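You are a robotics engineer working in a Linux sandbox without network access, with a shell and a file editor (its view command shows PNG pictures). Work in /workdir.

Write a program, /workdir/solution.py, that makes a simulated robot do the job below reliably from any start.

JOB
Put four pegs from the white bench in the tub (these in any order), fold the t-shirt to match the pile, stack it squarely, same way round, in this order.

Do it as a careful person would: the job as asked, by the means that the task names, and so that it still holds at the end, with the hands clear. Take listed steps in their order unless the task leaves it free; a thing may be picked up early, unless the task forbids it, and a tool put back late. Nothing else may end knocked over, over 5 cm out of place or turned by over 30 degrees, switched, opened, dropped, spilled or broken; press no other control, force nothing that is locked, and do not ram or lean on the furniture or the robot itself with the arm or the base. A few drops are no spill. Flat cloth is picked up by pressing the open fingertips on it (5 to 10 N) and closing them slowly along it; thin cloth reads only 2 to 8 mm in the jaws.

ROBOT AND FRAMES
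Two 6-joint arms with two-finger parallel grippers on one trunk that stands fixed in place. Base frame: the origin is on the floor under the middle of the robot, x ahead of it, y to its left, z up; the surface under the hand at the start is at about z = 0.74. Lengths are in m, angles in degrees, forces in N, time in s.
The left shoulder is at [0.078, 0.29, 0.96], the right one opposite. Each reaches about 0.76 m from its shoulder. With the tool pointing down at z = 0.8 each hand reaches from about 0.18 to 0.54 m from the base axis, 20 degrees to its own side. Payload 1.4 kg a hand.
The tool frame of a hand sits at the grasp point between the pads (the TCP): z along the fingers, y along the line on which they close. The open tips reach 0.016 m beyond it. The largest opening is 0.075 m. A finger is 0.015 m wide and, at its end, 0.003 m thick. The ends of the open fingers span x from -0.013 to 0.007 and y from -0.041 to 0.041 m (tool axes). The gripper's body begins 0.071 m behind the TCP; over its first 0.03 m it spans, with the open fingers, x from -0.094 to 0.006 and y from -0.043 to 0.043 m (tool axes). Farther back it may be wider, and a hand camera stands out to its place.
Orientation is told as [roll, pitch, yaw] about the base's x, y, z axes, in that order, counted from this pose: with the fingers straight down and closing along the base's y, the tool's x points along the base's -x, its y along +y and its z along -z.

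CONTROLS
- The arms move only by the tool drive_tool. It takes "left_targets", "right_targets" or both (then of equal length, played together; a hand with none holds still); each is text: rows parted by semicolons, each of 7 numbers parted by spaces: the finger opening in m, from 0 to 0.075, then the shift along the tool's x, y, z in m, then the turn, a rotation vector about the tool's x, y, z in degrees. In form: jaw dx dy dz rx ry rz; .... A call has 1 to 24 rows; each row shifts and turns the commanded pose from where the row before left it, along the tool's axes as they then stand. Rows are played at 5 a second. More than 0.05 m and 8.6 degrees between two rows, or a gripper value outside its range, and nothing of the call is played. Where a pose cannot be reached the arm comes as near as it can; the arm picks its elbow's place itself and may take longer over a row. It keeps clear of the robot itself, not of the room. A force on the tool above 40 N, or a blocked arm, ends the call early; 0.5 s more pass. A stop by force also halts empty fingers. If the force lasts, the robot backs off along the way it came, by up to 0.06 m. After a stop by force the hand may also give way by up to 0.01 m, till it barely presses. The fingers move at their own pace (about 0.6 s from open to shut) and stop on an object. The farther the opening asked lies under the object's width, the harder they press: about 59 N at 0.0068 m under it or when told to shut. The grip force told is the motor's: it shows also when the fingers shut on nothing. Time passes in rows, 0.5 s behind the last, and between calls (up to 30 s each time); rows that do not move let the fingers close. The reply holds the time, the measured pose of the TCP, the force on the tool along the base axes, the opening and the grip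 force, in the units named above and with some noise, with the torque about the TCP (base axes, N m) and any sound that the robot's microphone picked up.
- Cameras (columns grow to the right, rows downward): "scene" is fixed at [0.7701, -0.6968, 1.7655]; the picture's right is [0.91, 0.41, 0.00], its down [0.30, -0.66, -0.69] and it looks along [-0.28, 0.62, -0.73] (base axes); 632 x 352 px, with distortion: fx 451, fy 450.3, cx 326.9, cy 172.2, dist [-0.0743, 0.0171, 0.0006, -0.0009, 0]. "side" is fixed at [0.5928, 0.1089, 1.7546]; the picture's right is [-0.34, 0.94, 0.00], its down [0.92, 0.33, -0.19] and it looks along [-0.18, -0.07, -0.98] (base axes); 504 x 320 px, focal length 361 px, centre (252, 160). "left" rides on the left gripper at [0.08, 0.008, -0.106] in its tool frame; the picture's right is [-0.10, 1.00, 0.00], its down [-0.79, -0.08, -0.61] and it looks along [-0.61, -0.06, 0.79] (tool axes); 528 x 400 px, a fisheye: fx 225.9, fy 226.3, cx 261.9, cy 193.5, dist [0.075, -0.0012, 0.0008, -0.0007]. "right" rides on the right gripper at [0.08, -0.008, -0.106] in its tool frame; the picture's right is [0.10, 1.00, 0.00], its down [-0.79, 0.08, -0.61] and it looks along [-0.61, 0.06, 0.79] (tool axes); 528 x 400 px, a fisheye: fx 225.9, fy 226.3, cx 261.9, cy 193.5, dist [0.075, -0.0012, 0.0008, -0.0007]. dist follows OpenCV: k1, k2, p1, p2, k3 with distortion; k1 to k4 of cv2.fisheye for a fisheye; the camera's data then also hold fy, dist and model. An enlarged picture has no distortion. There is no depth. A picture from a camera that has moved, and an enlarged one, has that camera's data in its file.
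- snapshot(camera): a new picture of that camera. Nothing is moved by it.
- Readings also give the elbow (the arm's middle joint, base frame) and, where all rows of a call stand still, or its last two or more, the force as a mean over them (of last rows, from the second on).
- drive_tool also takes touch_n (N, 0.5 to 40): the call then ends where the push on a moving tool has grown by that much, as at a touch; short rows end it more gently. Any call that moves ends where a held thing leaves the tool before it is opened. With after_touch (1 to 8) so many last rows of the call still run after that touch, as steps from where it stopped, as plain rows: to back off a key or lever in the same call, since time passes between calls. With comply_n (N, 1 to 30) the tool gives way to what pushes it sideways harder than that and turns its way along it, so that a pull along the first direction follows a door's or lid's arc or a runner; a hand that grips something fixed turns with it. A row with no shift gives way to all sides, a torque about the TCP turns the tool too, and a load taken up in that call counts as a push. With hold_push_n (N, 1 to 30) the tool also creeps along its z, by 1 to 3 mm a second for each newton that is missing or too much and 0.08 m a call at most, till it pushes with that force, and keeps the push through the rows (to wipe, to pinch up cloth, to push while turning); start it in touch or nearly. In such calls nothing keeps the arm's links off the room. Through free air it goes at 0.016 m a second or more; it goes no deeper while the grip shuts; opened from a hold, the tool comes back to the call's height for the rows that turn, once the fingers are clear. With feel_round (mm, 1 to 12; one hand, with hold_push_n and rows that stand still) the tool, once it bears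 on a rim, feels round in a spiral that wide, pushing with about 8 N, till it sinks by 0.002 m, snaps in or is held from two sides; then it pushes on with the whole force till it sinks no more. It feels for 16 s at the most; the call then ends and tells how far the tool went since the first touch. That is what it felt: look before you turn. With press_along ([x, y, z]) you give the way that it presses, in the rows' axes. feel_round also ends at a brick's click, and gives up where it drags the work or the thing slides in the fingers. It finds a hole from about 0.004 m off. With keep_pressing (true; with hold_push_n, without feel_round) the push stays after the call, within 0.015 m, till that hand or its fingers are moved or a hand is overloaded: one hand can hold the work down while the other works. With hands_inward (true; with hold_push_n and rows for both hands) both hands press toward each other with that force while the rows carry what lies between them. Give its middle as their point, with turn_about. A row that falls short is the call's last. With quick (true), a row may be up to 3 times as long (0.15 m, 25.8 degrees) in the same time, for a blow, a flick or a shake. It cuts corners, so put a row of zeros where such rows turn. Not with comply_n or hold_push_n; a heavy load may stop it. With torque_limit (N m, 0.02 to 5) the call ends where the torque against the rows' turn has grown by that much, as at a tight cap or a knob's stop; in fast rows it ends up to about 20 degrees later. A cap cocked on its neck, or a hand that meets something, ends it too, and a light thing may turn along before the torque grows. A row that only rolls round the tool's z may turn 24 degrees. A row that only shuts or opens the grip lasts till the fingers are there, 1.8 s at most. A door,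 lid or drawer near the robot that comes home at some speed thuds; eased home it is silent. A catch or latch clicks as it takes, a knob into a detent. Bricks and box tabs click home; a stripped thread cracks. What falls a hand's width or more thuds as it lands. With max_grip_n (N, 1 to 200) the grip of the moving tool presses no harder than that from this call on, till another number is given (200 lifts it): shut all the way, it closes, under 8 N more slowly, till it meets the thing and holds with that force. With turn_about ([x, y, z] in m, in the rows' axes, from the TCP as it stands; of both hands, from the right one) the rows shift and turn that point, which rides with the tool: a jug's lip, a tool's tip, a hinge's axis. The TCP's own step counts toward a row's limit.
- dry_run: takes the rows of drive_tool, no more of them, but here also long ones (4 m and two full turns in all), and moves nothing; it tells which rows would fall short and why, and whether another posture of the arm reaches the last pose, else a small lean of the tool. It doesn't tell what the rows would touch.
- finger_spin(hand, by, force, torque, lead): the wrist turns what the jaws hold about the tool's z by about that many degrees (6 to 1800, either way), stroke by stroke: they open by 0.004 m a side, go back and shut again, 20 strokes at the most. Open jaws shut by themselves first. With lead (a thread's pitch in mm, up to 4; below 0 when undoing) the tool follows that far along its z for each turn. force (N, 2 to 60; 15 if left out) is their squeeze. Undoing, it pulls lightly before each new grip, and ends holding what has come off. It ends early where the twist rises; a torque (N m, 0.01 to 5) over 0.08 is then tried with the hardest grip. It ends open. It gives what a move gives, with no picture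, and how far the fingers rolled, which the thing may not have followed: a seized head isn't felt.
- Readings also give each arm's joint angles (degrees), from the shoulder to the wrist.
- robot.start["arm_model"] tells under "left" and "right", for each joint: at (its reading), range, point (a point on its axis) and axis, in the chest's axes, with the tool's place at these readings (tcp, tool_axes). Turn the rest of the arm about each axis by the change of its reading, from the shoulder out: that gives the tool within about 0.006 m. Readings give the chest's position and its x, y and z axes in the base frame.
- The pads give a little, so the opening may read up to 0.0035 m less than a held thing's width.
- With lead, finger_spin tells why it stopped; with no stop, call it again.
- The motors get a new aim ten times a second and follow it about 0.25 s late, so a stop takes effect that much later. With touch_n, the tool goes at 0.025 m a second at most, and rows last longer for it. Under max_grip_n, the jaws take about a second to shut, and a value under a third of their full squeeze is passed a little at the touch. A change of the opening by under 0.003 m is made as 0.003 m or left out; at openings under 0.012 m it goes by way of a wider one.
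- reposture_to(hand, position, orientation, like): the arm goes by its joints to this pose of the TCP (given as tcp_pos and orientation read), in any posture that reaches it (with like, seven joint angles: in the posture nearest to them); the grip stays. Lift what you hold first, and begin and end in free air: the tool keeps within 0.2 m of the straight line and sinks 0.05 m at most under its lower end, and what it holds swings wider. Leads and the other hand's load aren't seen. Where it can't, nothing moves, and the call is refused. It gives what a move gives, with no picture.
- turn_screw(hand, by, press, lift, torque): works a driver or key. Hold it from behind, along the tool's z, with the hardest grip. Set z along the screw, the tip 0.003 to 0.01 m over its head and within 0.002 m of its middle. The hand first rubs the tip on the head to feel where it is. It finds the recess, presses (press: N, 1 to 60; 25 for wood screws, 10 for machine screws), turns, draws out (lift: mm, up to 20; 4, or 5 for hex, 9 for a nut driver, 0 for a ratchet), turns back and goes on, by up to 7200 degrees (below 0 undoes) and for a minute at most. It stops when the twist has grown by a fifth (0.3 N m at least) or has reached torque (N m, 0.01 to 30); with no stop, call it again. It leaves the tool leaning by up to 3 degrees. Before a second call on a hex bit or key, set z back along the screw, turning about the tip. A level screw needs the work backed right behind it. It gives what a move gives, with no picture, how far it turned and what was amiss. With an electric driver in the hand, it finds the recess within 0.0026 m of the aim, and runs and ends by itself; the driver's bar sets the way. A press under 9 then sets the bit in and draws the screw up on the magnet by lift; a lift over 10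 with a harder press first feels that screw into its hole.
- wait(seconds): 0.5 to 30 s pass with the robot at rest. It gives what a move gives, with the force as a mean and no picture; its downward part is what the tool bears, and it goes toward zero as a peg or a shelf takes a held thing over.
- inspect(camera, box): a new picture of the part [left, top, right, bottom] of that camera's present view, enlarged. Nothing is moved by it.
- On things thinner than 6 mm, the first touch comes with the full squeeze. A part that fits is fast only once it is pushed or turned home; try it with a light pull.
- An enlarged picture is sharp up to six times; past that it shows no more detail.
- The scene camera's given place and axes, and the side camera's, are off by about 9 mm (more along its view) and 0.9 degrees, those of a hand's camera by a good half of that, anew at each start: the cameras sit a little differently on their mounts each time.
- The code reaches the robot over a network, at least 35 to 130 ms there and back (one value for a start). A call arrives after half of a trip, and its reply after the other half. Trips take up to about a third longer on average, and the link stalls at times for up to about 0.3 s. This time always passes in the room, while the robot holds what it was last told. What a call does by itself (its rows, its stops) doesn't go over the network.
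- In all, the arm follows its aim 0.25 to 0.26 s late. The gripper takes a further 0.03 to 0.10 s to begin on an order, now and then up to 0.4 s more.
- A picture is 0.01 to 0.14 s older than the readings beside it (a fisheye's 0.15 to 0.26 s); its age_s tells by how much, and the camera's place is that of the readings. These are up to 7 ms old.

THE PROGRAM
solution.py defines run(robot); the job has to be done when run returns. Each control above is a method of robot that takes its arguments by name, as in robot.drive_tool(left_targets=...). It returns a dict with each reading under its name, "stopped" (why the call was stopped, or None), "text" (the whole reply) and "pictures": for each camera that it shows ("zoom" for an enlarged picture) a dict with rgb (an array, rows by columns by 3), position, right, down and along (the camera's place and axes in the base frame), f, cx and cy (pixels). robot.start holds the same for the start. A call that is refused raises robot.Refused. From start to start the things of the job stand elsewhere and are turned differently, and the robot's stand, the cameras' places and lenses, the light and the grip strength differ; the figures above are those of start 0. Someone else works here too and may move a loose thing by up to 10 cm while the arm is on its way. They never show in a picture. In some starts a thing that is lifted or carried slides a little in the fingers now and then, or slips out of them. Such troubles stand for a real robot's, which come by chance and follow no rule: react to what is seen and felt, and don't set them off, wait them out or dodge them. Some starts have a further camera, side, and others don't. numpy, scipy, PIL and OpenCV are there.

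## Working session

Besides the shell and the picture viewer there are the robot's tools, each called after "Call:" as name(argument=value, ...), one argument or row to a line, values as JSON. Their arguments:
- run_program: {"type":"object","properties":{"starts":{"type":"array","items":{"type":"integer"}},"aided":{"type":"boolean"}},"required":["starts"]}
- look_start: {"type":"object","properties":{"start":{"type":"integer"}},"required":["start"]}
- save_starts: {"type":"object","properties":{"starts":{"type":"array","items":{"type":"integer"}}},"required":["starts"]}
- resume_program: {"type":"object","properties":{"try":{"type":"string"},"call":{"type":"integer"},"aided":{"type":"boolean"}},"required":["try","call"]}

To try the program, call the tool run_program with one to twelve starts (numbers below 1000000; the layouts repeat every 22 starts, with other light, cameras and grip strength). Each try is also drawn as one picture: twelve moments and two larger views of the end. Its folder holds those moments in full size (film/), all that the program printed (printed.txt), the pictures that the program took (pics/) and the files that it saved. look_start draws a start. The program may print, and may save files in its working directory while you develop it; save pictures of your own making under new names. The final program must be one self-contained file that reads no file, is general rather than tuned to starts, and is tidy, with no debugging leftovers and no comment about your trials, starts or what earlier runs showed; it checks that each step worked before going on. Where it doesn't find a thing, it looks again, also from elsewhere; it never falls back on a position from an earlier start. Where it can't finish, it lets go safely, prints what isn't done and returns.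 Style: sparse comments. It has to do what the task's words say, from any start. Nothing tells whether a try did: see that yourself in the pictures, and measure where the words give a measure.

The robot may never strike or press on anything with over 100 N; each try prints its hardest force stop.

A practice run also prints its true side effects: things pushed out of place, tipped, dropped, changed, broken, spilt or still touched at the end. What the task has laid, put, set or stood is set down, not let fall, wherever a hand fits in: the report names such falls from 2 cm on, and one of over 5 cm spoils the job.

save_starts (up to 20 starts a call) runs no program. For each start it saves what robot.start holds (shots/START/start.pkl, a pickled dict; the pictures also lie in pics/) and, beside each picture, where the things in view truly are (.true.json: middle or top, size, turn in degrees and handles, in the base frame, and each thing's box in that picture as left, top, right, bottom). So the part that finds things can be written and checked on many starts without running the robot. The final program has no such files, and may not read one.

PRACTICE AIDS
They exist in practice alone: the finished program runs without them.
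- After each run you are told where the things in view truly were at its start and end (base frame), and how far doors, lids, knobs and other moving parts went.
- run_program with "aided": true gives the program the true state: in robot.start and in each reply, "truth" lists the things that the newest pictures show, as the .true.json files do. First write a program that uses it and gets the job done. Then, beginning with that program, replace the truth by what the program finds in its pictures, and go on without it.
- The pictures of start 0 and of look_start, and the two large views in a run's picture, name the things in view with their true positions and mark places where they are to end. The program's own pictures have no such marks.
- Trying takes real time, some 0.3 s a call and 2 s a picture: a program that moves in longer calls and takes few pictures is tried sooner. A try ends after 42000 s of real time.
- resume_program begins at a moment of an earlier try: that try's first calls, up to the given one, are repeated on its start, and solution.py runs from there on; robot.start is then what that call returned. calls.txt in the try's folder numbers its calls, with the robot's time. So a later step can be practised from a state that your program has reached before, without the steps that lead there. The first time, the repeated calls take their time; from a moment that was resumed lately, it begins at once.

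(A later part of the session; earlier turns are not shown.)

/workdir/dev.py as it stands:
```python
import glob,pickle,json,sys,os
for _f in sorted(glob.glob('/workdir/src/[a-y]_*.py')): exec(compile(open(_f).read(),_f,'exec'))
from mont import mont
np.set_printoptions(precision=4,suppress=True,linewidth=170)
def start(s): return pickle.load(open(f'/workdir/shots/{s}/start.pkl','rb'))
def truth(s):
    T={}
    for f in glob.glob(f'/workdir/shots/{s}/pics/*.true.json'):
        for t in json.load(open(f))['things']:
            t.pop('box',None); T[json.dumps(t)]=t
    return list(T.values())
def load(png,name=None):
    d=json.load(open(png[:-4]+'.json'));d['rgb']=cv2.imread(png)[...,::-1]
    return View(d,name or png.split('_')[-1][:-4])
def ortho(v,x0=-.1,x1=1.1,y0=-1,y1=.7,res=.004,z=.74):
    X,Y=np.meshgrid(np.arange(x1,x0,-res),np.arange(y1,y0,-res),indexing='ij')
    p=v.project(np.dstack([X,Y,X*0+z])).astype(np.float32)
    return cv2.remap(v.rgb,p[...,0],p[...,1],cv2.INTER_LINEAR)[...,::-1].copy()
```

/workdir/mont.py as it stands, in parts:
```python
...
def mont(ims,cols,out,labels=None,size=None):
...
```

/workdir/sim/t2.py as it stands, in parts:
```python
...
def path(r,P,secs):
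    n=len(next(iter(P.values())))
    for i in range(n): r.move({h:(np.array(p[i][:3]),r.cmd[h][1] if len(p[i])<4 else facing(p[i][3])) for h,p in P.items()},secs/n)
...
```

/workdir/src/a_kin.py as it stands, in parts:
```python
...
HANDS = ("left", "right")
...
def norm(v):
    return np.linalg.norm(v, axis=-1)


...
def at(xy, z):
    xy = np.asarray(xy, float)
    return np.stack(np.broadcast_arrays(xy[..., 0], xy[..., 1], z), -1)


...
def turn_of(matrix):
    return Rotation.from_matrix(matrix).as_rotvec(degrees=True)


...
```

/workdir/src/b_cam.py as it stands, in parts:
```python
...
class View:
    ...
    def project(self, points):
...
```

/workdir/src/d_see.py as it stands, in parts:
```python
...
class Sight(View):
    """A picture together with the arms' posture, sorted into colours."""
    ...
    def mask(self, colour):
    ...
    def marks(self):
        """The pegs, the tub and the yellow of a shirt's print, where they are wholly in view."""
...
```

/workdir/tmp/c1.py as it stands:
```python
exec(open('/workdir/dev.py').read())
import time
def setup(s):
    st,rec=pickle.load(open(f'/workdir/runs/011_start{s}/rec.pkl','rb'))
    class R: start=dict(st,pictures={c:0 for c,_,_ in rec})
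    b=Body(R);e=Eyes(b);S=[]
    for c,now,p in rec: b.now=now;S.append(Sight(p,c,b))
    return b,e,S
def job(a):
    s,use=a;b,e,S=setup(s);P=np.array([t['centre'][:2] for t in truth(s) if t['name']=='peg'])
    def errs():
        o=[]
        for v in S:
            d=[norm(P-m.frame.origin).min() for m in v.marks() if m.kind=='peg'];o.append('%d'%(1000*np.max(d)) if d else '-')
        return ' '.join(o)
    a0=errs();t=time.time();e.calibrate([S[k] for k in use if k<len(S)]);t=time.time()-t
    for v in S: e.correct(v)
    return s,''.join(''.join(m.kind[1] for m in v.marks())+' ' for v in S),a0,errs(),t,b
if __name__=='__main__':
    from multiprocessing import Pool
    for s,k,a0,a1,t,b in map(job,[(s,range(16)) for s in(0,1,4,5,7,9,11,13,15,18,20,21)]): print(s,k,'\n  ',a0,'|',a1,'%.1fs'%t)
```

```bash
cd /workdir && cat > tmp/v1.py <<'E'
import sys;sys.path.insert(0,'/workdir/tmp')
from c1 import *
for s in (0,15,20):
    b,e,S=setup(s);S0=start(s);b.now=S0;M={h:Sight(S0['pictures'][h],h,b).mount for h in HANDS}
    print(s,[(v.name[0],round(1000*norm(v.mount[0]-M[v.name][0]),1).item(),norm(turn_of(v.mount[1].T@M[v.name][1])).round(2).item()) for v in S if v.name in HANDS])
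st,rec=pickle.load(open(f'/workdir/runs/011_start0/rec.pkl','rb'));print({k:v for k,v in rec[2][2].items() if k!='rgb'})
E
python3 tmp/v1.py; head -c 900 runs/011_start0/calls.txt | cut -c1-120
```

```text
0 [('l', 0.8, 0.26), ('r', 1.5, 0.26), ('l', 1.5, 0.35), ('l', 0.5, 0.11), ('l', 0.3, 0.14), ('l', 1.3, 0.23), ('l', 0.4, 0.06), ('l', 0.9, 0.05), ('r', 0.9, 0.07), ('r', 1.2, 0.08), ('r', 0.8, 0.12), ('r', 1.0, 0.16), ('r', 0.3, 0.05), ('r', 1.2, 0.17), ('l', 0.4, 0.07), ('r', 1.5, 0.29)]
15 [('l', 0.8, 0.21), ('r', 2.1, 0.14), ('l', 0.5, 0.22), ('l', 0.4, 0.15), ('l', 0.7, 0.08), ('l', 0.6, 0.04), ('l', 0.8, 0.14), ('l', 0.4, 0.09), ('r', 0.4, 0.34), ('r', 1.1, 0.21), ('r', 1.0, 0.09), ('r', 0.8, 0.1), ('r', 0.1, 0.1), ('r', 0.7, 0.16), ('l', 0.2, 0.14), ('r', 1.9, 0.11)]
20 [('l', 0.7, 0.25), ('r', 1.5, 0.15), ('l', 0.5, 0.09), ('l', 0.6, 0.13), ('l', 0.4, 0.1), ('l', 0.6, 0.16), ('l', 1.0, 0.12), ('l', 0.5, 0.23), ('r', 0.7, 0.07), ('r', 1.2, 0.11), ('r', 1.3, 0.1), ('r', 1.2, 0.04), ('r', 0.4, 0.09), ('r', 1.2, 0.06), ('l', 0.3, 0.11), ('r', 1.5, 0.06)]
{'position': array([0.0487, 0.1429, 1.4091]), 'right': array([-0.2797,  0.1836, -0.9424]), 'down': array([0.149 , 0.9779, 0.1463]), 'along': array([ 0.9485, -0.0995, -0.3009]), 'f': 225.9, 'cx': 261.9, 'cy': 193.5, 'fy': 226.3, 'dist': array([ 0.075 , -0.0012,  0.0008, -0.0007]), 'model': 'fisheye', 'age_s': 0.227}
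1 1.8 s drive_tool
2 1.9 s snapshot
3 2.0 s snapshot
4 2.1 s snapshot
5 2.3 s snapshot
6 4.1 s drive_tool
7 4.2 s snapshot
8 5.8 s drive_tool
9 6.0 s snapshot
10 8.4 s drive_tool
11 8.5 s snapshot
12 10.4 s drive_tool
13 10.6 s snapshot
14 12.0 s drive_tool
15 12.1 s snapshot
16 13.9 s drive_tool
17 14.0 s snapshot
18 16.4 s drive_tool
19 16.5 s snapshot
20 18.2 s drive_tool
21 18.3 s snapshot
22 20.6 s drive_tool
23 20.7 s snapshot
24 22.5 s drive_tool
25 22.6 s snapshot
26 24.4 s drive_tool
27 24.6 s snapshot
28 26.6 s drive_tool
29 26.7 s snapshot
30 28.8 s drive_tool
31 28.9 s snapshot
32 29.1 s snapshot
33 30.0 s reposture_to
```

```bash
cd /workdir && cat > tmp/v1.py <<'E'
import sys;sys.path.insert(0,'/workdir/tmp')
from c1 import *
ims=[]
for s,k in((13,2),(13,3),(1,0),(21,2),(1,5),(7,7)):
    b,e,S=setup(s);v=S[k];im=v.rgb[...,::-1].copy();im[v.mask('clear')==0]//=2;im[v.mask('red')>0]=(255,0,255)
    for m in v.marks(): cv2.circle(im,tuple(v.project(at(m.frame.origin,.75)).astype(int).tolist()),16,(0,255,0))
    ims.append(im)
mont(ims,3,'v/a.png')
E
python3 tmp/v1.py
```

```text
(no output)
```

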